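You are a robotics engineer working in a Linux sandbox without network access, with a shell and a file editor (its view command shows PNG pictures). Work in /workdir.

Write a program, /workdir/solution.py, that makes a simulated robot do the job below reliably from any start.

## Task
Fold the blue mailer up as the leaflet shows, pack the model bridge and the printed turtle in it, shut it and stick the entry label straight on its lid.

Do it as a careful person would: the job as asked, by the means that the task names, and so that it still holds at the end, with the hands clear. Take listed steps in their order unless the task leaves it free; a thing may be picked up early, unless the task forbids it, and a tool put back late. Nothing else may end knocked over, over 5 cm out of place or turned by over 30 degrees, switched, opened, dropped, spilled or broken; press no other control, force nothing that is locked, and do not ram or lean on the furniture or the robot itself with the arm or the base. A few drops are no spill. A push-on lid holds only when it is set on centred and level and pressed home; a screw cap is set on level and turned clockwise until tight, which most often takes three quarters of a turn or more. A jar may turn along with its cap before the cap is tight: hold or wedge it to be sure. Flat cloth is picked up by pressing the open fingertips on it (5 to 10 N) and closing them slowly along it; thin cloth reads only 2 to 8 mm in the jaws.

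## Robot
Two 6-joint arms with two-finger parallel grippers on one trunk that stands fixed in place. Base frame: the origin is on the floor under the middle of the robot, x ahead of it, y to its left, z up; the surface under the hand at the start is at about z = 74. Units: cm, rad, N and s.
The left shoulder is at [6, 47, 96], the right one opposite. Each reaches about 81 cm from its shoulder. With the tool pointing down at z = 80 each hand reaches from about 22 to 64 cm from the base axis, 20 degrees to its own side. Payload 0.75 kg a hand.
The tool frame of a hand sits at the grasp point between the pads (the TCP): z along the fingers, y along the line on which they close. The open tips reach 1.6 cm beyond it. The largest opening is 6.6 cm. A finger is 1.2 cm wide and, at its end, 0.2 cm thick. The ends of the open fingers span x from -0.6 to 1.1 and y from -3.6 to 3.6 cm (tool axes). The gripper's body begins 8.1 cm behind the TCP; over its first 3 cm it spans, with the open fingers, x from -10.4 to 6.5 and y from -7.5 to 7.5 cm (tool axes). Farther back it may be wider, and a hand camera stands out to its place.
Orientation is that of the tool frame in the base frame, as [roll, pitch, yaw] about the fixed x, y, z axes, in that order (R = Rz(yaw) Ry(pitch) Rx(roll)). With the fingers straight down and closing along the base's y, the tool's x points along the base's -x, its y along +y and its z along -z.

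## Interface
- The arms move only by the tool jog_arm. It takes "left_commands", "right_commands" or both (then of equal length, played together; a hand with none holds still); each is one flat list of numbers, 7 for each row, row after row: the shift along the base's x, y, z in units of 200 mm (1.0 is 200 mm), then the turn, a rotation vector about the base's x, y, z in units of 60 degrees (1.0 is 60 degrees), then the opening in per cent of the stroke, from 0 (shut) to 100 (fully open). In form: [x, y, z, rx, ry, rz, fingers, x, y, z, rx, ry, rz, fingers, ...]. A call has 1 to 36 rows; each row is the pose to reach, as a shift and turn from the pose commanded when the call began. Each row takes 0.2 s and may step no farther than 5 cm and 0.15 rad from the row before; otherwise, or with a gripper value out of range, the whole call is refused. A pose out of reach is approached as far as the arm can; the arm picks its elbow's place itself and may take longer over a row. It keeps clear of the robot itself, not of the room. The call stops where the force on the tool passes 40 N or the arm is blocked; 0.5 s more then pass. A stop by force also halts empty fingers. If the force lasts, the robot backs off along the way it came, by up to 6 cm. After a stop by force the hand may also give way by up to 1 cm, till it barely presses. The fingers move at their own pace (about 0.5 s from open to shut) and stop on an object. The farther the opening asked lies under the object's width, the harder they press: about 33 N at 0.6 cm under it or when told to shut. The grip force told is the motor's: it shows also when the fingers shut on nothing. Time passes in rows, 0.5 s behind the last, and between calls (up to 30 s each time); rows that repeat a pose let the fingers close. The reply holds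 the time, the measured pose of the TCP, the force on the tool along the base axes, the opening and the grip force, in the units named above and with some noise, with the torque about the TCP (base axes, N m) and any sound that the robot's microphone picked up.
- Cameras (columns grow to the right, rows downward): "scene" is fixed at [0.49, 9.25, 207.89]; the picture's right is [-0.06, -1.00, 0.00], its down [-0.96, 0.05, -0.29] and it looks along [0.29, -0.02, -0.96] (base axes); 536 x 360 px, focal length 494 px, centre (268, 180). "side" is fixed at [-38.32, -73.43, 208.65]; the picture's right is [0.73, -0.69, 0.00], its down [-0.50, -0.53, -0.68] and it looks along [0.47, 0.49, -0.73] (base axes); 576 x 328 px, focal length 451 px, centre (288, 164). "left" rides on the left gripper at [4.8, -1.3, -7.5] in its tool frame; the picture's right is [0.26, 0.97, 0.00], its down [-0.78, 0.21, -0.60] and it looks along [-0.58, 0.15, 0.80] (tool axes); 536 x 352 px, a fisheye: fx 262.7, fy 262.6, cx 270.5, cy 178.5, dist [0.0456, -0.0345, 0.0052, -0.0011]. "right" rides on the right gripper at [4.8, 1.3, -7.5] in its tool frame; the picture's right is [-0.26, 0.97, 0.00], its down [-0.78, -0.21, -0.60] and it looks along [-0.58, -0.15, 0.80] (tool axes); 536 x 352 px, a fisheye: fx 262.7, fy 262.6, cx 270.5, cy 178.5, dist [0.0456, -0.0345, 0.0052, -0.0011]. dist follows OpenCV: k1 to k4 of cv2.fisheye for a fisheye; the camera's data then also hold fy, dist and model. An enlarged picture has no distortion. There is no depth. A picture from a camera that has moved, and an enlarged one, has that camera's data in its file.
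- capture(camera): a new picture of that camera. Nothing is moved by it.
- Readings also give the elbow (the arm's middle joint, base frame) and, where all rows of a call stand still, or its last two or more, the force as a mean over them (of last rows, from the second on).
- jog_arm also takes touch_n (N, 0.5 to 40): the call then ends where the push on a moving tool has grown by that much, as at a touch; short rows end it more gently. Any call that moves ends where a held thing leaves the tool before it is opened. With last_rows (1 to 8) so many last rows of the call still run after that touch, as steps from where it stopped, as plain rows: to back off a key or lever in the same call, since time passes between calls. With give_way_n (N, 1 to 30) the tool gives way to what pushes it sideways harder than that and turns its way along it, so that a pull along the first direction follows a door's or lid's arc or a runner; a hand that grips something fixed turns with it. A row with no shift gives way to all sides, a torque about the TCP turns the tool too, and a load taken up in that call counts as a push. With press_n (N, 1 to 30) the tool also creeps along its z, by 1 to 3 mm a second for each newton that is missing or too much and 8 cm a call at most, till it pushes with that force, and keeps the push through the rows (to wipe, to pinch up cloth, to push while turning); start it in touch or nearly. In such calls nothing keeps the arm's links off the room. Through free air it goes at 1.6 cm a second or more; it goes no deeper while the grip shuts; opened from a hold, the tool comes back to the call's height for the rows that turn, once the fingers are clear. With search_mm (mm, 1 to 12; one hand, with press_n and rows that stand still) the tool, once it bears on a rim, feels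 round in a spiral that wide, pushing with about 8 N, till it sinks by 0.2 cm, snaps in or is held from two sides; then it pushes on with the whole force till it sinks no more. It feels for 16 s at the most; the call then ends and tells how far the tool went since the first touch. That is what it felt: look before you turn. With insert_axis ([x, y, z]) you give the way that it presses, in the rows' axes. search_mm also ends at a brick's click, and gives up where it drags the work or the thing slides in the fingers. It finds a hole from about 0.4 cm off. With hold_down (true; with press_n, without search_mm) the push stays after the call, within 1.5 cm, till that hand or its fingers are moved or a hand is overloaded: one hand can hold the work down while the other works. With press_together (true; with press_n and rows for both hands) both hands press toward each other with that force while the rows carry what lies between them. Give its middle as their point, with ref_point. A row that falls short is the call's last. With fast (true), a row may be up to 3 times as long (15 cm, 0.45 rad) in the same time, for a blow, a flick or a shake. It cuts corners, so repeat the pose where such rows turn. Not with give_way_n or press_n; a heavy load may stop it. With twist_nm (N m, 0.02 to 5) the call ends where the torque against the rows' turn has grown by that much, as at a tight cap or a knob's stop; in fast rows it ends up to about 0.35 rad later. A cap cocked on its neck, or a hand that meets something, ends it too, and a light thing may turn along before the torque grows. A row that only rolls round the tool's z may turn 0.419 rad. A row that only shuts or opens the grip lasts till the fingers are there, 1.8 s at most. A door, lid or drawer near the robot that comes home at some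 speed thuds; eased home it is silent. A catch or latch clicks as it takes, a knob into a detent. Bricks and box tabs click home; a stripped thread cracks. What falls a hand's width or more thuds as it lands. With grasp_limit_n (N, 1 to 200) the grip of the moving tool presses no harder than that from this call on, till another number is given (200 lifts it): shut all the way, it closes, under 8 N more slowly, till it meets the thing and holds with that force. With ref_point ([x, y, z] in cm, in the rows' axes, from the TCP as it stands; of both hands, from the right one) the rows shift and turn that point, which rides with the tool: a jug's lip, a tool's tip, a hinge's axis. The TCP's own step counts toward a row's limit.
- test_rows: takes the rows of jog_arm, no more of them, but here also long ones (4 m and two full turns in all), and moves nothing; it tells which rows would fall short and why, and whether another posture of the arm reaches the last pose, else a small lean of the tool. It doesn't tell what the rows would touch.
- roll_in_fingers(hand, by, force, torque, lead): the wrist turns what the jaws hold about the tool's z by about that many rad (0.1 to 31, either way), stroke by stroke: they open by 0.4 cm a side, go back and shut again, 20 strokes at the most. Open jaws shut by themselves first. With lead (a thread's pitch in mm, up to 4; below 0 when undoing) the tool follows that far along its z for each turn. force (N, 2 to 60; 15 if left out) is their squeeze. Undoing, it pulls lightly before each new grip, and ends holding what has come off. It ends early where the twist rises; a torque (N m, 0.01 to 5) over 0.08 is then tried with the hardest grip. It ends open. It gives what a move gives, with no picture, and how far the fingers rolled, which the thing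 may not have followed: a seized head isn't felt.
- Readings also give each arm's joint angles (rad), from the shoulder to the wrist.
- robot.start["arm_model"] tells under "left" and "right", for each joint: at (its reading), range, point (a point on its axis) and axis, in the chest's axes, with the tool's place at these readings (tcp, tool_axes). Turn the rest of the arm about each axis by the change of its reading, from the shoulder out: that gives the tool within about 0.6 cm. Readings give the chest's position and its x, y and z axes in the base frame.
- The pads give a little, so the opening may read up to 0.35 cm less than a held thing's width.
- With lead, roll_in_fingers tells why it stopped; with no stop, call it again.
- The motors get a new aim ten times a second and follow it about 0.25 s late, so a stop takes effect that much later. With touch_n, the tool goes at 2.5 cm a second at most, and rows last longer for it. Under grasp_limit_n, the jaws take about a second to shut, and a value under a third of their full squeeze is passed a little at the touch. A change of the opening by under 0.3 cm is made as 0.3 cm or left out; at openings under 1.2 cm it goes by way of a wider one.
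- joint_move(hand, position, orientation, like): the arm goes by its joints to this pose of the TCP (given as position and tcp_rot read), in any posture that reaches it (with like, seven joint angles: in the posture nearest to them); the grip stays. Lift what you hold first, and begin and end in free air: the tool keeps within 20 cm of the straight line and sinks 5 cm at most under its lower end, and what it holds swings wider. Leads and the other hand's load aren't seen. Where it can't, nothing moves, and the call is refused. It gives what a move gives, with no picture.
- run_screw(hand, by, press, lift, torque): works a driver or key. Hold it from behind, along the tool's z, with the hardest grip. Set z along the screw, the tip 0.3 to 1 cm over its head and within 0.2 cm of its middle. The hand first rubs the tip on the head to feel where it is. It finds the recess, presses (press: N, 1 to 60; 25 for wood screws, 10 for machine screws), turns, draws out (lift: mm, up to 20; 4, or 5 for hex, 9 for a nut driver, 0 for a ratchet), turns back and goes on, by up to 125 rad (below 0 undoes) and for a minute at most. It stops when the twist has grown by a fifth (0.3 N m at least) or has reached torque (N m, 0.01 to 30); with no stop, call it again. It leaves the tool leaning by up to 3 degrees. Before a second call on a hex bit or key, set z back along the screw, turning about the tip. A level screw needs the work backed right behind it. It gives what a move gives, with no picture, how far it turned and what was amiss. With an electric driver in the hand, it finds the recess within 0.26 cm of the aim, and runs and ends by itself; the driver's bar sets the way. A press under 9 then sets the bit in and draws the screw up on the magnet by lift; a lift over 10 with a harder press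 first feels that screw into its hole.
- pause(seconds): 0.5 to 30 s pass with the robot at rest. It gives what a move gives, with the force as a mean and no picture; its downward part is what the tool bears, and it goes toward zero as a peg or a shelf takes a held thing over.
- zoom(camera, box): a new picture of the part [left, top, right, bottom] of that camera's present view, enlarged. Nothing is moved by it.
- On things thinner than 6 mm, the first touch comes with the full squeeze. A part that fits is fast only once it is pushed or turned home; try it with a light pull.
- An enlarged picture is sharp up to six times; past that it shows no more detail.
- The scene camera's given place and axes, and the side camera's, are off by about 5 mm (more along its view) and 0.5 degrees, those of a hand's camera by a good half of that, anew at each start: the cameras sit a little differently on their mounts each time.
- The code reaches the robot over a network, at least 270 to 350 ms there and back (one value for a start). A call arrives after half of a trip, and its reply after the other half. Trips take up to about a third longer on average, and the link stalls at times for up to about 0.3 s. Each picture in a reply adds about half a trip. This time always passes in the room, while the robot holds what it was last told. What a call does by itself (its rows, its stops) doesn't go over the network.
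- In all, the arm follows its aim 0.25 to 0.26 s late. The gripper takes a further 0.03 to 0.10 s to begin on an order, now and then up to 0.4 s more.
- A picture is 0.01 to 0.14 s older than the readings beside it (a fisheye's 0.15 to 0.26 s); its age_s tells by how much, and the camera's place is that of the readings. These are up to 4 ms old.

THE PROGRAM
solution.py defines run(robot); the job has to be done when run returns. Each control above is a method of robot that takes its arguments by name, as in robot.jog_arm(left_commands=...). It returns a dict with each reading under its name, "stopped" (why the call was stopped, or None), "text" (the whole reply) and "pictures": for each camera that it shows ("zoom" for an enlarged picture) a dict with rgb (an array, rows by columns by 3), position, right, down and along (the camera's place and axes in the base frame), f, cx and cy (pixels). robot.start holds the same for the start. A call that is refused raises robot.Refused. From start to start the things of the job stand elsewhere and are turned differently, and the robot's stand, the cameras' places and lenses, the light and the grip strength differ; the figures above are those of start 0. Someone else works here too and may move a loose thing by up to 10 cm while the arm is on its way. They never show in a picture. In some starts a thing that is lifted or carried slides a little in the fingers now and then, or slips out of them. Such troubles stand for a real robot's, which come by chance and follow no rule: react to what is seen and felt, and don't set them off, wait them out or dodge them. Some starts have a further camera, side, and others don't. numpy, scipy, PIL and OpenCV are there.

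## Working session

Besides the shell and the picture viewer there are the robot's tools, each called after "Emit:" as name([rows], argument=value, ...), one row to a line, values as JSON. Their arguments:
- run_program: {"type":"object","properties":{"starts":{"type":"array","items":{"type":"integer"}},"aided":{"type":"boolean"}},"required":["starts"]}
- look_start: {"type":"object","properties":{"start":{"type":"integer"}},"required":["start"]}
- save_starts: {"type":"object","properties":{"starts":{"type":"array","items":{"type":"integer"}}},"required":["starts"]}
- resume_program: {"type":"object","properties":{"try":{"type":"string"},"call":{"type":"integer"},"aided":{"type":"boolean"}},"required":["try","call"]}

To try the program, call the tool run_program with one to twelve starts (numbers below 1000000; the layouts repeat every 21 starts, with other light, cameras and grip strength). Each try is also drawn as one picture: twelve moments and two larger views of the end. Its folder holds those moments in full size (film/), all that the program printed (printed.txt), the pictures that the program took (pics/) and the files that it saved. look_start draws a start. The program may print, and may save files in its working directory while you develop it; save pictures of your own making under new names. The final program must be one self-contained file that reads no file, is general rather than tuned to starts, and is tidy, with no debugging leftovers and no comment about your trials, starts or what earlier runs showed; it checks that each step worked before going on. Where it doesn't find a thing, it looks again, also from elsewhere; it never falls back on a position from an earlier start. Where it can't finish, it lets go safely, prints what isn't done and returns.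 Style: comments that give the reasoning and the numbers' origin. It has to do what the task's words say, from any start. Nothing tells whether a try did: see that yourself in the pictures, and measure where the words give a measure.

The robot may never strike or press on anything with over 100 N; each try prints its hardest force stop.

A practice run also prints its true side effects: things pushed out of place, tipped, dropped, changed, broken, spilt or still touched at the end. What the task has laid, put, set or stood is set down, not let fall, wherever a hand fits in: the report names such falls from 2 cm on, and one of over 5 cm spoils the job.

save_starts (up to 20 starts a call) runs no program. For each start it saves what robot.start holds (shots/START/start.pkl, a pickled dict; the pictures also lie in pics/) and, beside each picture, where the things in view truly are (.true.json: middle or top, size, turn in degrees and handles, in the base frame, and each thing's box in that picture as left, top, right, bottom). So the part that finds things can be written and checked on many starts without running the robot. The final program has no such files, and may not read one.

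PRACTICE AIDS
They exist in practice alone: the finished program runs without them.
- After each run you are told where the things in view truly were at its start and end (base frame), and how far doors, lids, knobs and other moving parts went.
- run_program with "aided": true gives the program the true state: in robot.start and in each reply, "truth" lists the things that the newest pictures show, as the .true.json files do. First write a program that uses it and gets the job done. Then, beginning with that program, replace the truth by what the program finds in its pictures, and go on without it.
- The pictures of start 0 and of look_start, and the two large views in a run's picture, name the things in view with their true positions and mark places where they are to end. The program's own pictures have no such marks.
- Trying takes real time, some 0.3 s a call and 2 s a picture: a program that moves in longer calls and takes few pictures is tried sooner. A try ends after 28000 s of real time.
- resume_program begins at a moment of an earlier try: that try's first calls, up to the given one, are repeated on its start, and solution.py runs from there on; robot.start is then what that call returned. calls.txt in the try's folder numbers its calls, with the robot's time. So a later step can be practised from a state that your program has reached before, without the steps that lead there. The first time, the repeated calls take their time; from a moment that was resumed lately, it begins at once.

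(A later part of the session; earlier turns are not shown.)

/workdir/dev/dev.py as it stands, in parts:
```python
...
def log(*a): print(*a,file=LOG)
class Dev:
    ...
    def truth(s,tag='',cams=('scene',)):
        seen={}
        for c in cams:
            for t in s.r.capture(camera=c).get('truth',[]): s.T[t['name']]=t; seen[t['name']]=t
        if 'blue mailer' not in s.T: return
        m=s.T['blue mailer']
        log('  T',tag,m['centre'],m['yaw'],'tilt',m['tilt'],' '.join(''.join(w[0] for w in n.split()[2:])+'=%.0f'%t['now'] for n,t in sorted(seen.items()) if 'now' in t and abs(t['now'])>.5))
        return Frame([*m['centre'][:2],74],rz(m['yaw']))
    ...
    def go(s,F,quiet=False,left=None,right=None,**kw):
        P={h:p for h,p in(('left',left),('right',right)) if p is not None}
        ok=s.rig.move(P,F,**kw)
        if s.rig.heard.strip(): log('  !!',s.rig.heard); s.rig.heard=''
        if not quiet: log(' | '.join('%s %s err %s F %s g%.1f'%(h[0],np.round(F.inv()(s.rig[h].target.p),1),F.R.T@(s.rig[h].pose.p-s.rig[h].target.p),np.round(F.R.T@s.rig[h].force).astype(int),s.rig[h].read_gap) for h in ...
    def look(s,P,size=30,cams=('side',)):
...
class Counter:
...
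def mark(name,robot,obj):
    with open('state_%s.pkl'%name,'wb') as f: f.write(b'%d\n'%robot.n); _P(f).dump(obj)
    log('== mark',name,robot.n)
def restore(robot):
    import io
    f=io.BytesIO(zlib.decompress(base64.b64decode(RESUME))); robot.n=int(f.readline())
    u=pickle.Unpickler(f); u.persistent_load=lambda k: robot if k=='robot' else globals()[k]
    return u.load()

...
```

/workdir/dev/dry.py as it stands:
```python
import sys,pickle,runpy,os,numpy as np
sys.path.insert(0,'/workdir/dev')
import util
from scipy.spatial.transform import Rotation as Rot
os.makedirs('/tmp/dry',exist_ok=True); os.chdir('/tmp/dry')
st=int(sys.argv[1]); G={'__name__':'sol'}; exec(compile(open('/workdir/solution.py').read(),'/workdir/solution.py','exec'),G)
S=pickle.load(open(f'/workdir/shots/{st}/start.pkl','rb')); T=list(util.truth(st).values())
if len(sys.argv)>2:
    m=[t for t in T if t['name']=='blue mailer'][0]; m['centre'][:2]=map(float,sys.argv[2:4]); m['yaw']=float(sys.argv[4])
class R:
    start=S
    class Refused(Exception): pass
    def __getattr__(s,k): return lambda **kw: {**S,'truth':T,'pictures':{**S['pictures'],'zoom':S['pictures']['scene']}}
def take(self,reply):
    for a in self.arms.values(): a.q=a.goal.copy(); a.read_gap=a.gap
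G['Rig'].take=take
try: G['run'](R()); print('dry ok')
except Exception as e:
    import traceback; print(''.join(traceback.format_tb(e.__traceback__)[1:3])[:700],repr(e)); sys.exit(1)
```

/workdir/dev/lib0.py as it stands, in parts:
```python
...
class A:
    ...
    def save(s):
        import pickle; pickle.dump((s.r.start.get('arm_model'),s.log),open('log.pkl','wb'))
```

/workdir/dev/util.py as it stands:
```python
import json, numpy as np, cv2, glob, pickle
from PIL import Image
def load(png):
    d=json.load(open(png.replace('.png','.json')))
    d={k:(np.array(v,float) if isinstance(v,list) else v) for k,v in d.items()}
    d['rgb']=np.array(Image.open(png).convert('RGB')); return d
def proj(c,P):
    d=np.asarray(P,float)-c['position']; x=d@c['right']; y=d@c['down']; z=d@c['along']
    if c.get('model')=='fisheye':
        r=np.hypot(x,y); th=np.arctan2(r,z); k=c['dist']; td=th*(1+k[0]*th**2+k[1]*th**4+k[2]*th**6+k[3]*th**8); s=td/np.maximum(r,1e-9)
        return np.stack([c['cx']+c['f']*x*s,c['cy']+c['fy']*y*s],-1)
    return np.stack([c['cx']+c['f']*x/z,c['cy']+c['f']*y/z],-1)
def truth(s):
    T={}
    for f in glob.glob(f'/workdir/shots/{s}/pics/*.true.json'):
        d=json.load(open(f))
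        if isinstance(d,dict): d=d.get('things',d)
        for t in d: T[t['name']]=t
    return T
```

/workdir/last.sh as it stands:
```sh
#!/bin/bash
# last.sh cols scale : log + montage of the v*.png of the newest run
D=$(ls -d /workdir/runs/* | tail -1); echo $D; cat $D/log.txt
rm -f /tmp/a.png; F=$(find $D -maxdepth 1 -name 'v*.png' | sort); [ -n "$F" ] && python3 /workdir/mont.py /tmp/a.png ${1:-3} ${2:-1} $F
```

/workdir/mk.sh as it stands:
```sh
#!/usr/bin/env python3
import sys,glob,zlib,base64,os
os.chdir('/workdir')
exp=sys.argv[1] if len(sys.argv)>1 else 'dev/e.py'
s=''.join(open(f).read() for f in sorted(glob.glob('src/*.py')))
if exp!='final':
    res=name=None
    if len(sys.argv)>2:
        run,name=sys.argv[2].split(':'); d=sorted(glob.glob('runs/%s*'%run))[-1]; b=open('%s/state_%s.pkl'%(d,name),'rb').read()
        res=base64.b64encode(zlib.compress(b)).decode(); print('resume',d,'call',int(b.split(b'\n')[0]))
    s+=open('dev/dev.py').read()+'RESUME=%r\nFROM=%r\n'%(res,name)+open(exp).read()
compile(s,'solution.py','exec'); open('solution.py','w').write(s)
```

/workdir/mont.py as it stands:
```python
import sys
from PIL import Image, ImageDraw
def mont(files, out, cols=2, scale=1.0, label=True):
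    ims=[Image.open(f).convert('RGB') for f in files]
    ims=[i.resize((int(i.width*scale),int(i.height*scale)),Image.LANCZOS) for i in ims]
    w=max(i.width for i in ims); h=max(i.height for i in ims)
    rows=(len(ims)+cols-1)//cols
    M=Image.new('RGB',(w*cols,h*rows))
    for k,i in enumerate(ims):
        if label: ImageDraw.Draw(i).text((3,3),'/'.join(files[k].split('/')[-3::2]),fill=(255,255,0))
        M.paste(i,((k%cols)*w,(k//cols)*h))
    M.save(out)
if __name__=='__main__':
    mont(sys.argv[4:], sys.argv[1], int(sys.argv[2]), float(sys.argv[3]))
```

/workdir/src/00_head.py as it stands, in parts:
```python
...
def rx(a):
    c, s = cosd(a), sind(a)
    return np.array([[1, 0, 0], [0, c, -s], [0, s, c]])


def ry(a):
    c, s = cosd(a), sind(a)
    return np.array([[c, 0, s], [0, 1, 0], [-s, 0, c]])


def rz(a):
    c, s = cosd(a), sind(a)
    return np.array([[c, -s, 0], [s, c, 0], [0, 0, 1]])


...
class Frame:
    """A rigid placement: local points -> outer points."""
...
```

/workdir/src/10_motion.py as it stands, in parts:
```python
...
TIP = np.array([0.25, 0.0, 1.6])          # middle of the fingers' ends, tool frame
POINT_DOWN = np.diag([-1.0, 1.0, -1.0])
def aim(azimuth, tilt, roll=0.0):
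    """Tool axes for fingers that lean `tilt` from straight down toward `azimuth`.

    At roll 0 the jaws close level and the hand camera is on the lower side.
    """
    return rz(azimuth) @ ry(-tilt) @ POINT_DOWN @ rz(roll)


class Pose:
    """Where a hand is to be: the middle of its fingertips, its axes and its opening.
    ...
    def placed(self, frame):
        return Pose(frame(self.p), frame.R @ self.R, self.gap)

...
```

Emit:
resume_program(try="012_start12", call=24, aided=true)

```text
start 12: the program ran to its end; ended at 99 s after 49 calls; force stops 0; side effects: cp box right inner is still touched; picture: runs/013_start12/film.png
truly, at the start (base frame, cm): blue mailer middle [38.9, 7.0, 74.1], turned -106.0 degrees; model bridge middle [53.2, 34.7, 74.9], turned 105.0 degrees; blue mailer inside top [39.3, 6.9, 74.3], turned -106.0 degrees; printed turtle middle [43.7, 44.1, 74.8], turned 39.0 degrees; entry label middle [61.0, -20.6, 81.5], turned -99.0 degrees; blue mailer left inner wall middle [43.9, 24.3, 74.1], turned to -0.0 degrees (shut 90.0, open 0.0); blue mailer left wall top middle [43.1, 21.3, 74.1], turned to -0.0 degrees (shut 90.0, open 0.0); blue mailer left front ear middle [34.8, 19.1, 74.1], turned to -0.0 degrees (shut 90.0, open 0.0); blue mailer right front ear middle [28.9, -1.0, 74.1], turned to -0.0 degrees (shut 90.0, open 0.0); blue mailer left outer wall middle [42.2, 18.2, 74.1], turned to -0.0 degrees (shut 90.0, open 0.0); blue mailer right outer wall middle [35.6, -4.2, 74.1], turned to -0.0 degrees (shut 90.0, open 0.0); blue mailer right wall top middle [34.7, -7.3, 74.1], turned to -0.0 degrees (shut 90.0, open 0.0); blue mailer right inner wall middle [33.9, -10.3, 74.1], turned to -0.0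 degrees (shut 90.0, open 0.0); blue mailer front wall middle [31.7, 9.1, 74.1], turned to 0.0 degrees (shut 90.0, open 0.0); blue mailer right back ear middle [43.0, -5.1, 74.1], turned to 0.0 degrees (shut 90.0, open 0.0); blue mailer left back ear middle [48.9, 15.0, 74.1], turned to 0.0 degrees (shut 90.0, open 0.0)
truly, at the end (base frame, cm): blue mailer middle [42.7, 4.7, 74.2], turned -95.0 degrees; model bridge middle [53.2, 34.7, 74.9], turned 105.0 degrees; blue mailer inside top [43.1, 4.6, 74.3], turned -95.0 degrees; printed turtle middle [43.7, 44.1, 74.8], turned 39.0 degrees; entry label middle [61.0, -20.6, 81.5], turned -99.0 degrees; blue mailer right inner wall middle [41.1, -13.2, 74.1], turned to 0.1 degrees (shut 90.0, open 0.0); blue mailer right wall top middle [41.4, -10.2, 74.1], turned to -0.1 degrees (shut 90.0, open 0.0); blue mailer right outer wall middle [41.7, -7.0, 74.2], turned to -0.0 degrees (shut 90.0, open 0.0); blue mailer front wall middle [35.3, 5.4, 74.2], turned to 0.0 degrees (shut 90.0, open 0.0); blue mailer left front ear middle [36.4, 15.8, 74.2], turned to 0.0 degrees (shut 90.0, open 0.0); blue mailer right front ear middle [34.5, -5.1, 74.2], turned to 0.0 degrees (shut 90.0, open 0.0); blue mailer right back ear middle [49.1, -6.5, 74.2], turned to 0.0 degrees (shut 90.0, open 0.0); blue mailer left outer wall middle [43.8, 16.3, 74.2], turned to 0.0 degrees (shut 90.0, open 0.0); blue mailer left wall top middle [44.1, 19.5, 74.2], turned to -0.0 degrees (shut 90.0, open 0.0); blue mailer right lid wing middle [56.6, -6.4, 74.2], turned to 0.0 degrees (shut 90.0, open 0.0); blue mailer left inner wall middle [44.4, 22.6, 74.2], turned to 0.0 degrees (shut 90.0, open 0.0)
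truly, parts that move: blue mailer left inner wall turns from 90 (shut) to 0 (open) degrees: -0 at the start, -0 to -0 on the way, 0 at the end; blue mailer left wall top turns from 90 (shut) to 0 (open) degrees: -0 at the start, -0 to -0 on the way, -0 at the end; blue mailer left front ear turns from 90 (shut) to 0 (open) degrees: -0 at the start, -0 to -0 on the way, 0 at the end; blue mailer right front ear turns from 90 (shut) to 0 (open) degrees: -0 at the start, -0 to -0 on the way, 0 at the end; blue mailer left outer wall turns from 90 (shut) to 0 (open) degrees: -0 at the start, -0 to -0 on the way, 0 at the end; blue mailer right outer wall turns from 90 (shut) to 0 (open) degrees: -0 at the start, -0 to 0.1 on the way, -0 at the end; blue mailer right wall top turns from 90 (shut) to 0 (open) degrees: -0 at the start, -0.1 to -0 on the way, -0.1 at the end; blue mailer right inner wall turns from 90 (shut) to 0 (open) degrees: -0 at the start, -0 to 0.1 on the way, 0.1 at the end
```

```bash
cd /workdir && ./last.sh 2 1
```

```text
/workdir/runs/013_start12
  T  [42.4, 4.5, 74.2] -95.0 tilt 0 
l [ -4.  -10.1  10.3] err [ 0.04  0.06 -0.09] F [ 6  4 -2] g2.0 | r [17. -0.  8.] err [-0.01  0.12  0.07] F [-6  7 -3] g6.6
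l [ -4.  -10.    4.3] err [-0.06  0.12 -0.03] F [1 1 3] g2.0 | r [17. -0.  4.] err [-0.04 -0.02  0.01] F [0 0 2] g6.6
l [ -4.  -10.    1.8] err [-0.2   0.05 -0.1 ] F [1 0 4] g2.0 | r [17.  -0.   1.5] err [ 0.07 -0.1  -0.18] F [-1  2  3] g6.6
l [ -4.  -10.    0.5] err [-0.18  0.15  0.22] F [-7 -6 11] g2.0 | r [17.  -0.   0.1] err [ 0.08 -0.11  0.35] F [ 7 -5 11] g6.6
  T  [42.5, 4.6, 74.2] -95.0 tilt 0 
l [-4.  -9.   0.5] err [ 0.21 -0.33  0.08] F [-6 -7  5] g2.1
l [-4.  -8.8  1.9] err [0.1  0.   0.17] F [ 0  1 -5] g2.0
  T  [42.7, 4.7, 74.2] -95.0 tilt 0 
l [-4.  -8.3  3.2] err [ 0.03 -0.11  0.02] F [ 0 -1 -6] g2.0
  T  [42.7, 4.7, 74.2] -95.0 tilt 0 
l [-4.  -7.4  4.3] err [ 0.07 -0.05  0.07] F [ 0 -1 -5] g2.0
  T  [42.7, 4.7, 74.2] -95.0 tilt 0 
l [ -4.  -11.5   1.4] err [ 0.08 -0.02  0.14] F [3 2 2] g0.0
  T released [42.7, 4.7, 74.2] -95.0 tilt 0 
l [-4.  -9.4  0.6] err [ 0.04 -0.03  0.09] F [-4 -3  3] g0.0
  T  [42.7, 4.7, 74.2] -95.0 tilt 0 
l [-4.  -8.5  2.5] err [-0.01 -0.    0.04] F [-1  0 -4] g0.0
  T  [42.7, 4.7, 74.2] -95.0 tilt 0 
l [-4.  -6.9  4.1] err [ 0.05 -0.01  0.1 ] F [-1  0 -6] g0.0
  T  [42.7, 4.7, 74.2] -95.0 tilt 0 
l [-4.  -4.7  4.7] err [ 0.12 -0.09  0.07] F [-6 -5  2] g0.0
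  T  [42.7, 4.7, 74.2] -95.0 tilt 0 
l [-4.  -3.1  4.4] err [ 0.03 -0.12  0.05] F [-4 -6  1] g0.0
  T  [42.7, 4.7, 74.2] -95.0 tilt 0 
l [-4.  -1.8  3.6] err [0.17 0.11 0.12] F [-5 -5  1] g0.0
  T  [42.7, 4.7, 74.2] -95.0 tilt 0 
l [-4.  -7.5  3.6] err [-0.01  0.09  0.25] F [ 5  4 -4] g0.0
  T released [42.7, 4.7, 74.2] -95.0 tilt 0 
l [-4.  -3.1  4.4] err [0.   0.03 0.15] F [-5 -5  2] g0.0
l [-4.  -1.2  3.1] err [-0.01 -0.03  0.05] F [-4 -5  2] g0.0
  T  [42.7, 4.7, 74.2] -95.0 tilt 0 
l [-4.  -0.8  2.5] err [ 0.14 -0.13  0.08] F [-5 -5  3] g0.0
  T  [42.7, 4.7, 74.2] -95.0 tilt 0 
l [-4.  -0.4  1.7] err [ 0.23 -0.1   0.11] F [-4 -5  3] g0.0
  T  [42.7, 4.7, 74.2] -95.0 tilt 0 
l [-4.  -0.2  1. ] err [-0.   -0.09  0.06] F [-4 -4  2] g0.0
  T  [42.7, 4.7, 74.2] -95.0 tilt 0 
l [-4.  -0.2  0.4] err [0.1  0.01 0.25] F [-5 -5  4] g0.0
  T  [42.7, 4.7, 74.2] -95.0 tilt 0 
l [-4.  -8.2  3. ] err [0.05 0.07 0.22] F [1 1 3] g0.0
  T released [42.7, 4.7, 74.2] -95.0 tilt 0 
== mark front 73
```

```bash
cd /workdir && head -3 runs/013_start12/calls.txt; tail -2 runs/013_start12/calls.txt; python3 -c "import mujoco" ; nproc; free -g | head -2
cat > dev/e.py <<'E'
def lean(inward,back,side):
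    """closing axis along `inward` (azimuth), fingers leaning `back` toward inward and `side` to the left of it"""
    return rz(inward)@ry(-back)@rx(side)@POINT_DOWN
def run(robot):
    robot=Counter(robot); rig=restore(robot); d=Dev(rig); F=d.truth()
    RR=aim(175,25,0)
    H=lambda z: Pose((5,2,z),RR,6.6)
    first=True
    for tilt,side,depth,g,fs in [(20,0,.5,2,1),(30,0,.5,2,1),(30,0,1,2,1),(10,0,.7,2,1),(0,0,.7,2,1),(30,-12,.7,2,1),(30,0,.7,0,0),(30,0,.25,2,1)]:
        R=lean(90,tilt,side)@rz(90)
        L=lambda v,z: Pose((-6,v,z),R,g,-np.sign(R[1,1])*fs)
        log('---',tilt,side,depth,g)
        if first:
            d.go(F,left=L(-11,10),right=H(8),swing=True,step=3,free=True,rest=1,quiet=True)
            d.go(F,right=H(1.5),step=2,free=True,rest=1,quiet=True); d.go(F,right=H(0.1),step=.4); first=False
        d.go(F,left=L(-11,1.5),step=1,free=True,rest=1,quiet=True)
        F=d.truth()
        d.go(F,left=L(-11,0.1),step=.4,rest=2)
        d.go(F,left=L(-10.35+depth,0.15),step=.2,rest=2)
        c=robot.capture(camera='left')['pictures']['left']
        import sys
        dd=rig['left'].tool_read(TIP+np.array([0,-np.sign(R[1,1])*fs*g/2,0]))-c['position']; x,y,z=dd@c['right'],dd@c['down'],dd@c['along']; u,v=c['cx']+c['f']*x/z,c['cy']+c['f']*y/z
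        Image.fromarray(robot.zoom(camera='left',box=[int(u-45),int(v-30),int(u+45),int(v+30)])['pictures']['zoom']['rgb']).save('v%02d.png'%d.n); d.n+=1
        d.go(F,left=L(-10.35+depth,0.6),step=.15,rest=2); d.truth()
        d.go(F,left=L(-10.3+depth,1.1),step=.15,rest=2); d.truth()
        d.go(F,left=L(-11.5,1.5),step=.5,quiet=True)
E
./mk.sh dev/e.py 012:placed && python3 dev/dry.py 12 42.4 4.5 -95
```

```text
1 0.2 s capture
2 3.4 s jog_arm
3 5.5 s jog_arm
72 97.9 s capture
73 98.5 s zoom
2
               total        used        free      shared  buff/cache   available
Mem:               3           0           3           0           0           3
resume runs/012_start12 call 24
dry ok
```

Emit:
resume_program(try="012_start12", call=24, aided=true)

```text
start 12: the program ran to its end; ended at 166 s after 93 calls; force stops 0; side effects: cp box is still touched; picture: runs/014_start12/film.png
truly, at the start (base frame, cm): blue mailer middle [38.9, 7.0, 74.1], turned -106.0 degrees; model bridge middle [53.2, 34.7, 74.9], turned 105.0 degrees; blue mailer inside top [39.3, 6.9, 74.3], turned -106.0 degrees; printed turtle middle [43.7, 44.1, 74.8], turned 39.0 degrees; entry label middle [61.0, -20.6, 81.5], turned -99.0 degrees; blue mailer left inner wall middle [43.9, 24.3, 74.1], turned to -0.0 degrees (shut 90.0, open 0.0); blue mailer left wall top middle [43.1, 21.3, 74.1], turned to -0.0 degrees (shut 90.0, open 0.0); blue mailer left front ear middle [34.8, 19.1, 74.1], turned to -0.0 degrees (shut 90.0, open 0.0); blue mailer right front ear middle [28.9, -1.0, 74.1], turned to -0.0 degrees (shut 90.0, open 0.0); blue mailer left outer wall middle [42.2, 18.2, 74.1], turned to -0.0 degrees (shut 90.0, open 0.0); blue mailer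 right outer wall middle [35.6, -4.2, 74.1], turned to -0.0 degrees (shut 90.0, open 0.0); blue mailer right wall top middle [34.7, -7.3, 74.1], turned to -0.0 degrees (shut 90.0, open 0.0); blue mailer right inner wall middle [33.9, -10.3, 74.1], turned to -0.0 degrees (shut 90.0, open 0.0); blue mailer front wall middle [31.7, 9.1, 74.1], turned to 0.0 degrees (shut 90.0, open 0.0); blue mailer right back ear middle [43.0, -5.1, 74.1], turned to 0.0 degrees (shut 90.0, open 0.0); blue mailer left back ear middle [48.9, 15.0, 74.1], turned to 0.0 degrees (shut 90.0, open 0.0)
truly, at the end (base frame, cm): blue mailer middle [44.7, 3.7, 74.1], turned -109.0 degrees; model bridge middle [53.2, 34.7, 74.9], turned 105.0 degrees; blue mailer inside top [45.0, 3.6, 74.3], turned -109.0 degrees; printed turtle middle [43.7, 44.1, 74.8], turned 39.0 degrees; entry label middle [61.0, -20.6, 81.5], turned -99.0 degrees; blue mailer left front ear middle [41.1, 16.0, 74.2], turned to 0.0 degrees (shut 90.0, open 0.0); blue mailer front wall middle [37.6, 6.1, 74.2], turned to 0.0 degrees (shut 90.0, open 0.0); blue mailer right outer wall middle [40.9, -7.4, 74.2], turned to 0.0 degrees (shut 90.0, open 0.0); blue mailer back wall middle [51.8, 1.3, 74.1], turned to -0.0 degrees (shut 90.0, open 0.0); blue mailer right back ear middle [48.2, -8.6, 74.2], turned to 0.0 degrees (shut 90.0, open 0.0); blue mailer right front ear middle [34.3, -3.9, 74.2], turned to 0.0 degrees (shut 90.0, open 0.0); blue mailer right wall top middle [39.9, -10.4, 74.2], turned to -0.0 degrees (shut 90.0, open 0.0); blue mailer left outer wall middle [48.4, 14.8, 74.2], turned to 0.0 degrees (shut 90.0, open 0.0); blue mailer right inner wall middle [38.9, -13.3, 74.2], turned to 0.0 degrees (shut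 90.0, open 0.0); blue mailer lid middle [58.7, -1.1, 74.1], turned to 0.0 degrees (shut 90.0, open 0.0); blue mailer right lid wing middle [55.6, -10.3, 74.2], turned to 0.0 degrees (shut 90.0, open 0.0)
truly, parts that move: blue mailer left inner wall turns from 90 (shut) to 0 (open) degrees: -0 at the start, -0 to -0 on the way, 0 at the end; blue mailer left wall top turns from 90 (shut) to 0 (open) degrees: -0 at the start, -0 to -0 on the way, -0 at the end; blue mailer left front ear turns from 90 (shut) to 0 (open) degrees: -0 at the start, -0 to -0 on the way, 0 at the end; blue mailer right front ear turns from 90 (shut) to 0 (open) degrees: -0 at the start, -0 to -0 on the way, 0 at the end; blue mailer left outer wall turns from 90 (shut) to 0 (open) degrees: -0 at the start, -0 to -0 on the way, 0 at the end; blue mailer right outer wall turns from 90 (shut) to 0 (open) degrees: -0 at the start, -0 to -0 on the way, 0 at the end; blue mailer right wall top turns from 90 (shut) to 0 (open) degrees: -0 at the start, -0 to -0 on the way, -0 at the end; blue mailer right inner wall turns from 90 (shut) to 0 (open) degrees: -0 at the start, -0 to -0 on the way, 0 at the end
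```

```bash
cd /workdir && ./last.sh 4 0.6
```

```text
/workdir/runs/014_start12
  T  [42.4, 4.5, 74.2] -95.0 tilt 0 
--- 20 0 0.5 2
r [5.  2.  0.1] err [-0.24  0.22  0.55] F [ 3 -2  5] g6.6
  T  [42.6, 4.7, 74.1] -95.0 tilt 0 
l [ -6.  -10.1   0.4] err [-0.03  0.04  0.03] F [2 0 3] g2.0
l [-6.  -8.9  0.5] err [-0.01 -0.22  0.04] F [-5 -5  3] g2.1
l [-6.  -8.9  0.9] err [-0.21  0.08  0.02] F [ 0 -1 -5] g2.0
  T  [42.8, 4.7, 74.1] -96.0 tilt 0 
l [-6.  -8.9  1.4] err [0.02 0.18 0.27] F [ 2  3 -4] g2.0
  T  [42.8, 4.7, 74.1] -96.0 tilt 0 
--- 30 0 0.5 2
  T  [42.8, 4.7, 74.1] -96.0 tilt 0 
l [ -6.  -10.1   0.6] err [-0.03 -0.01  0.08] F [-1 -1  5] g2.0
l [-6.  -9.   0.7] err [ 0.36 -0.35  0.04] F [-4 -4  4] g2.0
l [-6.  -9.   1.1] err [ 0.07 -0.02 -0.01] F [ 2  1 -4] g2.0
  T  [43.0, 4.6, 74.1] -97.0 tilt 0 
l [-6.  -8.9  1.6] err [-0.04 -0.02 -0.09] F [ 2  2 -5] g2.0
  T  [43.0, 4.6, 74.1] -97.0 tilt 0 
--- 30 0 1 2
  T  [43.0, 4.6, 74.1] -97.0 tilt 0 
l [ -6.  -10.1   0.6] err [0.19 0.02 0.13] F [-4 -4 10] g2.0
l [-6.  -8.5  0.7] err [ 0.37 -0.32  0.04] F [-3 -4  5] g2.0
l [-6.  -8.5  1.1] err [ 0.03 -0.07 -0.1 ] F [ 1  2 -5] g2.0
  T  [43.4, 4.4, 74.1] -100.0 tilt 0 
l [-6.  -8.4  1.6] err [ 0.05 -0.11 -0.13] F [ 1  1 -4] g2.0
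  T  [43.4, 4.4, 74.1] -100.0 tilt 0 
--- 10 0 0.7 2
  T  [43.4, 4.4, 74.1] -100.0 tilt 0 
l [ -6.  -10.    0.3] err [0.23 0.07 0.08] F [-2 -2  3] g2.0
l [-6.  -8.7  0.3] err [ 0.18 -0.32 -0.06] F [-4 -5  3] g2.1
l [-6.  -8.7  0.8] err [ 0.18 -0.01 -0.04] F [ 1  1 -4] g2.0
  T  [43.7, 4.3, 74.1] -102.0 tilt 0 
l [-6.  -8.6  1.3] err [ 0.16  0.03 -0.  ] F [ 0  0 -6] g2.0
  T  [43.7, 4.3, 74.1] -102.0 tilt 0 
--- 0 0 0.7 2
  T  [43.7, 4.3, 74.1] -102.0 tilt 0 
l [ -6.  -10.    0.1] err [ 0.2  -0.14  0.28] F [-5 -7  8] g2.0
l [-6.  -8.7  0.2] err [ 0.46 -0.3   0.24] F [-5 -9  7] g2.0
l [-6.  -8.6  0.6] err [0.12 0.12 0.04] F [ 1  1 -4] g2.0
  T  [43.8, 4.1, 74.1] -103.0 tilt 0 
l [-6.  -8.6  1.1] err [0.13 0.08 0.17] F [ 1  0 -5] g2.0
  T  [43.8, 4.1, 74.1] -103.0 tilt 0 
--- 30 -12 0.7 2
  T  [43.8, 4.1, 74.1] -103.0 tilt 0 
l [ -6.  -10.1   0.6] err [0.14 0.03 0.26] F [-4 -7  8] g2.0
l [-6.  -8.8  0.7] err [ 0.42 -0.24  0.19] F [-3 -6  6] g2.0
l [-6.  -8.8  1.1] err [ 0.33 -0.05  0.1 ] F [ 4  4 -6] g2.0
  T  [44.2, 4.0, 74.1] -105.0 tilt 0 
l [-6.  -8.7  1.6] err [ 0.17 -0.1  -0.05] F [ 3  3 -5] g2.0
  T  [44.2, 4.0, 74.1] -105.0 tilt 0 
--- 30 0 0.7 0
  T  [44.2, 4.0, 74.1] -105.0 tilt 0 
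l [ -6.  -11.    0.1] err [0.14 0.14 0.15] F [1 1 3] g0.0
l [-6.  -9.6  0.2] err [ 0.36 -0.36  0.03] F [-3 -6  4] g0.0
l [-6.  -9.6  0.6] err [-0.1  -0.16 -0.15] F [ 0  2 -5] g0.0
  T  [44.6, 3.8, 74.1] -108.0 tilt 0 
l [-6.  -9.6  1.1] err [-0.08 -0.18 -0.15] F [ 1  1 -5] g0.0
  T  [44.6, 3.8, 74.1] -108.0 tilt 0 
--- 30 0 0.25 2
  T  [44.6, 3.8, 74.1] -108.0 tilt 0 
l [ -6.  -10.1   0.6] err [-0.02  0.    0.08] F [ 0 -4  6] g2.0
l [-6.  -9.2  0.7] err [ 0.15 -0.11  0.06] F [-4 -6  3] g2.0
l [-6.  -9.2  1.1] err [-0.07 -0.04  0.02] F [ 0  1 -4] g2.0
  T  [44.7, 3.7, 74.1] -109.0 tilt 0 
l [-6.  -9.2  1.6] err [-0.13 -0.08 -0.03] F [ 2  1 -4] g2.0
  T  [44.7, 3.7, 74.1] -109.0 tilt 0 
```

View /tmp/a.png

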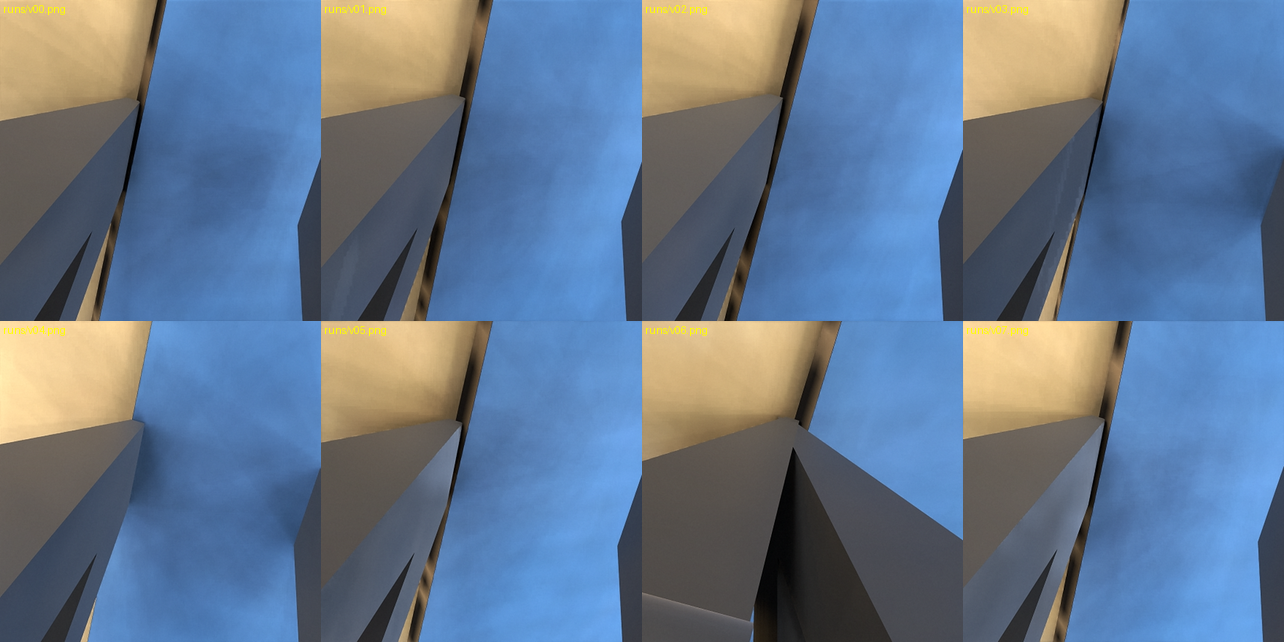

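```bash
cd /workdir && cat > dev/e.py <<'E'
def lean(inward,back,side):
    """closing axis along `inward` (azimuth), fingers leaning `back` toward inward and `side` to the left of it"""
    return rz(inward)@ry(-back)@rx(side)@POINT_DOWN
def run(robot):
    robot=Counter(robot); rig=restore(robot); d=Dev(rig); F=d.truth()
    RR=aim(180,35,0)
    H=lambda z: Pose((-2,5,z),RR,6.6)
    first=True
    for tilt,side,depth,g,fs in [(25,0,.5,2,1),(25,0,.9,2,1),(10,0,.7,2,1),(0,0,.7,2,1),(25,-12,.7,2,1),(25,0,.7,0,0),(25,0,.25,2,1)]:
        R=lean(90,tilt,side)@rz(90)
        L=lambda v,z: Pose((-2.5,v,z),R,g,-np.sign(R[1,1])*fs)
        log('---',tilt,side,depth,g)
        if first:
            d.go(F,left=L(-11,10),right=H(8),swing=True,step=3,free=True,rest=1,quiet=True)
            d.go(F,right=H(1.5),step=2,free=True,rest=1,quiet=True); 
            for z in (0,-.5,-1): d.go(F,right=H(z),step=.4)
            first=False
        d.go(F,left=L(-11,1.5),step=1,free=True,rest=1,quiet=True)
        F=d.truth()
        d.go(F,left=L(-11,0.1),step=.4,rest=2,quiet=True)
        d.go(F,left=L(-10.35+depth,0.15),step=.2,rest=2)
        d.go(F,left=L(-10.35+depth,0.6),step=.15,rest=2); d.truth()
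        d.go(F,left=L(-10.3+depth,1.1),step=.15,rest=2); d.truth()
        d.go(F,left=L(-11.5,1.5),step=.5,quiet=True)
E
./mk.sh dev/e.py 012:placed && python3 dev/dry.py 12 42.4 4.5 -95
```

```text
resume runs/012_start12 call 24
  File "/workdir/solution.py", line 406, in run
    for z in (0,-.5,-1): d.go(F,right=H(z),step=.4)
                         ~~~~^^^^^^^^^^^^^^^^^^^^^^
  File "/workdir/solution.py", line 354, in go
    ok=s.rig.move(P,F,**kw)
 OutOfReach("the right arm's joints do not allow [48.  6. 73.]: [ 0.79  1.17  0.79  0.57  0.79 -0.99]")
```

Emit:
resume_program(try="012_start12", call=24, aided=true)

```text
start 12: the program crashed; ended at 50 s after 6 calls; force stops 0; side effects: cp box is still touched; picture: runs/015_start12/film.png
truly, at the start (base frame, cm): blue mailer middle [38.9, 7.0, 74.1], turned -106.0 degrees; model bridge middle [53.2, 34.7, 74.9], turned 105.0 degrees; blue mailer inside top [39.3, 6.9, 74.3], turned -106.0 degrees; printed turtle middle [43.7, 44.1, 74.8], turned 39.0 degrees; entry label middle [61.0, -20.6, 81.5], turned -99.0 degrees; blue mailer left inner wall middle [43.9, 24.3, 74.1], turned to -0.0 degrees (shut 90.0, open 0.0); blue mailer left wall top middle [43.1, 21.3, 74.1], turned to -0.0 degrees (shut 90.0, open 0.0); blue mailer left front ear middle [34.8, 19.1, 74.1], turned to -0.0 degrees (shut 90.0, open 0.0); blue mailer right front ear middle [28.9, -1.0, 74.1], turned to -0.0 degrees (shut 90.0, open 0.0); blue mailer left outer wall middle [42.2, 18.2, 74.1], turned to -0.0 degrees (shut 90.0, open 0.0); blue mailer right outer wall middle [35.6, -4.2, 74.1], turned to -0.0 degrees (shut 90.0, open 0.0); blue mailer right wall top middle [34.7, -7.3, 74.1], turned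 to -0.0 degrees (shut 90.0, open 0.0); blue mailer right inner wall middle [33.9, -10.3, 74.1], turned to -0.0 degrees (shut 90.0, open 0.0); blue mailer front wall middle [31.7, 9.1, 74.1], turned to 0.0 degrees (shut 90.0, open 0.0); blue mailer right back ear middle [43.0, -5.1, 74.1], turned to 0.0 degrees (shut 90.0, open 0.0); blue mailer left back ear middle [48.9, 15.0, 74.1], turned to 0.0 degrees (shut 90.0, open 0.0)
truly, at the end (base frame, cm): blue mailer middle [42.6, 4.8, 74.1], turned -95.0 degrees; model bridge middle [53.2, 34.7, 74.9], turned 105.0 degrees; blue mailer inside top [43.0, 4.7, 74.3], turned -95.0 degrees; printed turtle middle [43.7, 44.1, 74.8], turned 39.0 degrees; entry label middle [61.0, -20.6, 81.5], turned -99.0 degrees; blue mailer back wall middle [50.1, 4.1, 74.2], turned to 0.0 degrees (shut 90.0, open 0.0); blue mailer left back ear middle [50.8, 14.6, 74.2], turned to 0.0 degrees (shut 90.0, open 0.0); blue mailer lid middle [57.4, 3.5, 74.2], turned to 0.0 degrees (shut 90.0, open 0.0); blue mailer left outer wall middle [43.6, 16.4, 74.2], turned to 0.0 degrees (shut 90.0, open 0.0); blue mailer right back ear middle [49.0, -6.3, 74.2], turned to 0.0 degrees (shut 90.0, open 0.0); blue mailer front wall middle [35.2, 5.4, 74.2], turned to 0.0 degrees (shut 90.0, open 0.0); blue mailer left lid wing middle [58.2, 13.2, 74.2], turned to 0.0 degrees (shut 90.0, open 0.0); blue mailer right outer wall middle [41.6, -6.9, 74.2], turned to 0.0 degrees (shut 90.0, open 0.0); blue mailer left wall top middle [43.9, 19.6, 74.2], turned to -0.0 degrees (shut 90.0, open 0.0); blue mailer right lid wing middle [56.6, -6.2, 74.2], turned to 0.0 degrees (shut 90.0, open 0.0); blue mailer left front ear middle [36.2, 15.8, 74.2],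 turned to 0.0 degrees (shut 90.0, open 0.0)
truly, parts that move: blue mailer left inner wall turns from 90 (shut) to 0 (open) degrees: -0 at the start, -0 to -0 on the way, 0 at the end; blue mailer left wall top turns from 90 (shut) to 0 (open) degrees: -0 at the start, -0 to -0 on the way, -0 at the end; blue mailer left front ear turns from 90 (shut) to 0 (open) degrees: -0 at the start, -0 to -0 on the way, 0 at the end; blue mailer right front ear turns from 90 (shut) to 0 (open) degrees: -0 at the start, -0 to -0 on the way, 0 at the end; blue mailer left outer wall turns from 90 (shut) to 0 (open) degrees: -0 at the start, -0 to -0 on the way, 0 at the end; blue mailer right outer wall turns from 90 (shut) to 0 (open) degrees: -0 at the start, -0 to -0 on the way, 0 at the end; blue mailer right wall top turns from 90 (shut) to 0 (open) degrees: -0 at the start, -0 to -0 on the way, -0 at the end; blue mailer right inner wall turns from 90 (shut) to 0 (open) degrees: -0 at the start, -0 to -0 on the way, 0 at the end
Traceback (most recent call last):
  File "solution.py", line 406, in run
    for z in (0,-.5,-1): d.go(F,right=H(z),step=.4)
                         ~~~~^^^^^^^^^^^^^^^^^^^^^^
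  File "solution.py", line 354, in go
    ok=s.rig.move(P,F,**kw)
  File "solution.py", line 301, in move
    plans[hand] = self[hand].plan([p.placed(frame) if frame else p for p in poses], step, swing)
                  ~~~~~~~~~~~~~~~^^^^^^^^^^^^^^^^^^^^^^^^^^^^^^^^^^^^^^^^^^^^^^^^^^^^^^^^^^^^^^^
  File "solution.py", line 262, in plan
    for q in self.between(q0, pose, step, swing):
             ~~~~~~~~~~~~^^^^^^^^^^^^^^^^^^^^^^^
  File "solution.py", line 240, in between
    q1 = self.angles_for(pose)
  File "solution.py", line 200, in angles_for
    raise OutOfReach(f"the {self.hand} arm's joints do not allow {np.round(pose.p)}: {np.round(q, 2)}")
<run_path>.OutOfReach: the right arm's joints do not allow [48.  6. 73.]: [ 0.79  1.17  0.79  0.57  0.79 -0.99]
```

```bash
cd /workdir && ./last.sh 4 0.6
```

```text
/workdir/runs/015_start12
  T  [42.4, 4.5, 74.2] -95.0 tilt 0 
--- 25 0 0.5 2
r [-2.  5.  0.] err [-0.33  0.06  0.78] F [ 9 -8  7] g6.6
r [-2.   5.  -0.5] err [-0.38  0.18  1.2 ] F [ 8 -4 10] g6.6
```

```bash
cd /workdir
cat > dev/e.py <<'E'
def lean(inward,back,side):
    """closing axis along `inward` (azimuth), fingers leaning `back` toward inward and `side` to the left of it"""
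    return rz(inward)@ry(-back)@rx(side)@POINT_DOWN
def run(robot):
    robot=Counter(robot); rig=restore(robot); d=Dev(rig); F=d.truth()
    RL=aim(10,15,0); RR=aim(170,15,0)
    for it in range(2):
        d.go(F,left=Pose((-17,0,1.5),RL,6.6),right=Pose((17,0,1.5),RR,6.6),step=2,free=True,rest=1,quiet=True)
        d.go(F,left=Pose((-17,0,.2),RL,6.6),right=Pose((17,0,.2),RR,6.6),step=.3,rest=2)
        Gs=[Frame(F.p+t*(np.array([41,0,74])-F.p),rz(F.yaw+t*(-88-F.yaw))) for t in np.linspace(0,1,12)[1:]]
        d.go(Frame(),left=[Pose((-17,0,.2),RL,6.6).placed(G) for G in Gs],right=[Pose((17,0,.2),RR,6.6).placed(G) for G in Gs],rest=2)
        d.go(Gs[-1],left=Pose((-17,0,4),RL,6.6),right=Pose((17,0,4),RR,6.6),step=1,free=True,rest=1,quiet=True)
        F=d.truth()
    mark('placed',robot,rig)
    RR=aim(180,25,0)
    H=lambda z: Pose((-2,1,z),RR,6.6)
    first=True
    for tilt,side,depth,g,fs in [(25,0,.5,2,1),(25,0,.9,2,1),(15,0,.7,2,1),(25,-12,.7,2,1),(25,0,.7,0,0),(25,0,.25,2,1)]:
        R=lean(90,tilt,side)@rz(90)
        L=lambda v,z: Pose((-3,v,z),R,g,-np.sign(R[1,1])*fs)
        log('---',tilt,side,depth,g)
        if first:
            d.go(F,left=L(-11,10),right=H(8),swing=True,step=3,free=True,rest=1,quiet=True)
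            d.go(F,right=H(1.5),step=2,free=True,rest=1,quiet=True); 
            for z in (0,-.5,-1): d.go(F,right=H(z),step=.4)
            first=False
        d.go(F,left=L(-11,1.5),step=1,free=True,rest=1,quiet=True)
        F=d.truth()
        d.go(F,left=L(-11,0.1),step=.4,rest=2,quiet=True)
        d.go(F,left=L(-10.35+depth,0.15),step=.2,rest=2)
        d.go(F,left=L(-10.35+depth,0.6),step=.15,rest=2); d.truth()
        d.go(F,left=L(-10.3+depth,1.1),step=.15,rest=2); d.truth()
        d.go(F,left=L(-11.5,1.5),step=.5,quiet=True)
    d.look(F((0,-3,5)),50,('side','scene'))
E
./mk.sh dev/e.py 012:placed && python3 dev/dry.py 12 41 0 -90
```

```text
resume runs/012_start12 call 24
dry ok
```

Emit:
resume_program(try="012_start12", call=24, aided=true)

```text
start 12: the program ran to its end; ended at 153 s after 73 calls; force stops 0; side effects: cp box is still touched; picture: runs/016_start12/film.png
truly, at the start (base frame, cm): blue mailer middle [38.9, 7.0, 74.1], turned -106.0 degrees; model bridge middle [53.2, 34.7, 74.9], turned 105.0 degrees; blue mailer inside top [39.3, 6.9, 74.3], turned -106.0 degrees; printed turtle middle [43.7, 44.1, 74.8], turned 39.0 degrees; entry label middle [61.0, -20.6, 81.5], turned -99.0 degrees; blue mailer left inner wall middle [43.9, 24.3, 74.1], turned to -0.0 degrees (shut 90.0, open 0.0); blue mailer left wall top middle [43.1, 21.3, 74.1], turned to -0.0 degrees (shut 90.0, open 0.0); blue mailer left front ear middle [34.8, 19.1, 74.1], turned to -0.0 degrees (shut 90.0, open 0.0); blue mailer right front ear middle [28.9, -1.0, 74.1], turned to -0.0 degrees (shut 90.0, open 0.0); blue mailer left outer wall middle [42.2, 18.2, 74.1], turned to -0.0 degrees (shut 90.0, open 0.0); blue mailer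 right outer wall middle [35.6, -4.2, 74.1], turned to -0.0 degrees (shut 90.0, open 0.0); blue mailer right wall top middle [34.7, -7.3, 74.1], turned to -0.0 degrees (shut 90.0, open 0.0); blue mailer right inner wall middle [33.9, -10.3, 74.1], turned to -0.0 degrees (shut 90.0, open 0.0); blue mailer front wall middle [31.7, 9.1, 74.1], turned to 0.0 degrees (shut 90.0, open 0.0); blue mailer right back ear middle [43.0, -5.1, 74.1], turned to 0.0 degrees (shut 90.0, open 0.0); blue mailer left back ear middle [48.9, 15.0, 74.1], turned to 0.0 degrees (shut 90.0, open 0.0)
truly, at the end (base frame, cm): blue mailer middle [41.9, 1.2, 74.1], turned -90.0 degrees; model bridge middle [53.2, 34.7, 74.9], turned 105.0 degrees; blue mailer inside top [42.3, 1.2, 74.3], turned -90.0 degrees; printed turtle middle [43.7, 44.1, 74.8], turned 39.0 degrees; entry label middle [61.0, -20.6, 81.5], turned -99.0 degrees; blue mailer front wall middle [34.5, 1.1, 74.2], turned to 0.4 degrees (shut 90.0, open 0.0); blue mailer back wall middle [49.4, 1.2, 74.2], turned to 0.0 degrees (shut 90.0, open 0.0); blue mailer left front ear middle [34.5, 11.6, 74.2], turned to 0.0 degrees (shut 90.0, open 0.0); blue mailer left outer wall middle [41.8, 12.9, 74.2], turned to 0.0 degrees (shut 90.0, open 0.0); blue mailer left back ear middle [49.2, 11.7, 74.2], turned to 0.0 degrees (shut 90.0, open 0.0); blue mailer right outer wall middle [42.0, -10.5, 74.2], turned to 0.0 degrees (shut 90.0, open 0.0); blue mailer left wall top middle [41.8, 16.1, 74.2], turned to -0.0 degrees (shut 90.0, open 0.0); blue mailer right back ear middle [49.3, -9.3, 74.2], turned to 0.0 degrees (shut 90.0, open 0.0); blue mailer lid middle [56.8, 1.3, 74.2], turned to -0.0 degrees (shut 90.0, open 0.0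); blue mailer right front ear middle [34.7, -9.4, 74.2], turned to 0.0 degrees (shut 90.0, open 0.0); blue mailer left lid wing middle [56.7, 11.0, 74.2], turned to 0.0 degrees (shut 90.0, open 0.0)
truly, parts that move: blue mailer left inner wall turns from 90 (shut) to 0 (open) degrees: -0 at the start, -0 to -0 on the way, 0 at the end; blue mailer left wall top turns from 90 (shut) to 0 (open) degrees: -0 at the start, -0 to -0 on the way, -0 at the end; blue mailer left front ear turns from 90 (shut) to 0 (open) degrees: -0 at the start, -0 to -0 on the way, 0 at the end; blue mailer right front ear turns from 90 (shut) to 0 (open) degrees: -0 at the start, -0 to -0 on the way, 0 at the end; blue mailer left outer wall turns from 90 (shut) to 0 (open) degrees: -0 at the start, -0 to -0 on the way, 0 at the end; blue mailer right outer wall turns from 90 (shut) to 0 (open) degrees: -0 at the start, -0 to -0 on the way, 0 at the end; blue mailer right wall top turns from 90 (shut) to 0 (open) degrees: -0 at the start, -0 to -0 on the way, -0 at the end; blue mailer right inner wall turns from 90 (shut) to 0 (open) degrees: -0 at the start, -0 to -0 on the way, 0 at the end
```

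```bash
cd /workdir && ./last.sh 2 1
```

```text
/workdir/runs/016_start12
  T  [42.4, 4.5, 74.2] -95.0 tilt 0 
l [-17.    0.    0.2] err [0.02 0.22 0.38] F [-3 -6  9] g6.6 | r [17.  -0.   0.2] err [-0.07  0.12  0.26] F [ 2 -1  8] g6.6
l [40.4 17.  74.2] err [ 0.16 -0.15  0.45] F [ 5 -4 -2] g6.6 | r [ 41.6 -17.   74.2] err [-0.14  0.41  0.31] F [ 6  4 -2] g6.6
  T  [41.6, 1.2, 74.2] -90.0 tilt 0 
l [-17.    0.    0.2] err [-0.08  0.19  0.34] F [-5 -6  9] g6.6 | r [17.  -0.   0.2] err [-0.09  0.11  0.25] F [ 5 -4  7] g6.6
l [40.4 17.  74.2] err [0.42 0.16 0.36] F [ 7 -3 -1] g6.6 | r [ 41.6 -17.   74.2] err [-0.11  0.29  0.2 ] F [ 6  3 -2] g6.6
  T  [41.4, 0.4, 74.2] -89.0 tilt 0 
== mark placed 36
--- 25 0 0.5 2
r [-2.  1.  0.] err [-0.3   0.2   0.56] F [ 8 -7  9] g6.6
r [-2.   1.  -0.5] err [-0.48  0.3   1.13] F [ 7 -5 11] g6.6
r [-2.  1. -1.] err [-0.57  0.48  1.55] F [ 8 -7 16] g6.6
  T  [41.8, 1.1, 74.1] -89.0 tilt 0 
l [-3.  -8.9  0.6] err [ 0.05 -0.34  0.07] F [-7 -4  4] g2.0
l [-3.  -8.9  1. ] err [0.03 0.08 0.07] F [ 5  2 -5] g2.0
  T  [41.8, 1.1, 74.1] -89.0 tilt 0 
l [-3.  -8.9  1.5] err [ 0.03  0.06 -0.04] F [ 4  2 -4] g2.0
  T  [41.8, 1.1, 74.1] -89.0 tilt 0 
--- 25 0 0.9 2
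  T  [41.8, 1.1, 74.1] -89.0 tilt 0 
l [-3.  -8.5  0.6] err [ 0.35 -0.64  0.09] F [-7 -6  5] g2.1
l [-3.  -8.5  1. ] err [-0.02  0.08  0.  ] F [ 5  2 -5] g2.0
  T  [41.9, 1.1, 74.1] -89.0 tilt 0 fw=1
l [-3.  -8.5  1.5] err [-0.1   0.05 -0.08] F [ 0  0 -5] g2.0
  T  [41.9, 1.1, 74.1] -89.0 tilt 0 fw=1
--- 15 0 0.7 2
  T  [41.9, 1.1, 74.1] -89.0 tilt 0 fw=1
l [-3.  -8.7  0.4] err [ 0.24 -0.58  0.04] F [-8 -5  2] g2.1
l [-3.  -8.7  0.9] err [0.09 0.01 0.12] F [ 3  2 -5] g2.0
  T  [41.9, 1.1, 74.1] -89.0 tilt 0 fw=1
l [-3.  -8.6  1.4] err [ 0.07 -0.    0.06] F [ 3  1 -4] g2.0
  T  [41.9, 1.1, 74.1] -89.0 tilt 0 fw=1
--- 25 -12 0.7 2
  T  [41.9, 1.1, 74.1] -89.0 tilt 0 fw=1
l [-3.  -8.7  0.6] err [ 0.39 -0.63  0.14] F [-6 -5  6] g2.1
l [-3.  -8.7  1. ] err [ 0.36 -0.55 -0.14] F [ 4  0 -7] g2.1
  T  [41.9, 1.1, 74.1] -90.0 tilt 0 fw=2
l [-3.  -8.7  1.5] err [ 0.34 -0.6  -0.22] F [ 8  1 -8] g2.1
  T  [41.9, 1.2, 74.1] -90.0 tilt 0 fw=7
--- 25 0 0.7 0
  T  [41.9, 1.2, 74.1] -90.0 tilt 0 fw=1
l [-3.  -9.6  0.1] err [ 0.23 -0.64 -0.01] F [-8 -6  4] g0.0
l [-3.  -9.6  0.6] err [0.02 0.03 0.01] F [ 5  1 -6] g0.0
  T  [41.9, 1.2, 74.1] -90.0 tilt 0 
l [-3.  -9.6  1.1] err [-0.03  0.   -0.07] F [ 2  1 -5] g0.0
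  T  [41.9, 1.2, 74.1] -90.0 tilt 0 
--- 25 0 0.25 2
  T  [41.9, 1.2, 74.1] -90.0 tilt 0 
l [-3.  -9.2  0.6] err [ 0.23 -0.1   0.08] F [-6 -3  2] g2.0
l [-3.  -9.2  1. ] err [0.29 0.12 0.2 ] F [ 8  3 -4] g2.0
  T  [41.9, 1.2, 74.1] -90.0 tilt 0 
l [-3.  -9.1  1.5] err [0.34 0.13 0.34] F [ 6  3 -5] g2.0
  T  [41.9, 1.2, 74.1] -90.0 tilt 0 
```

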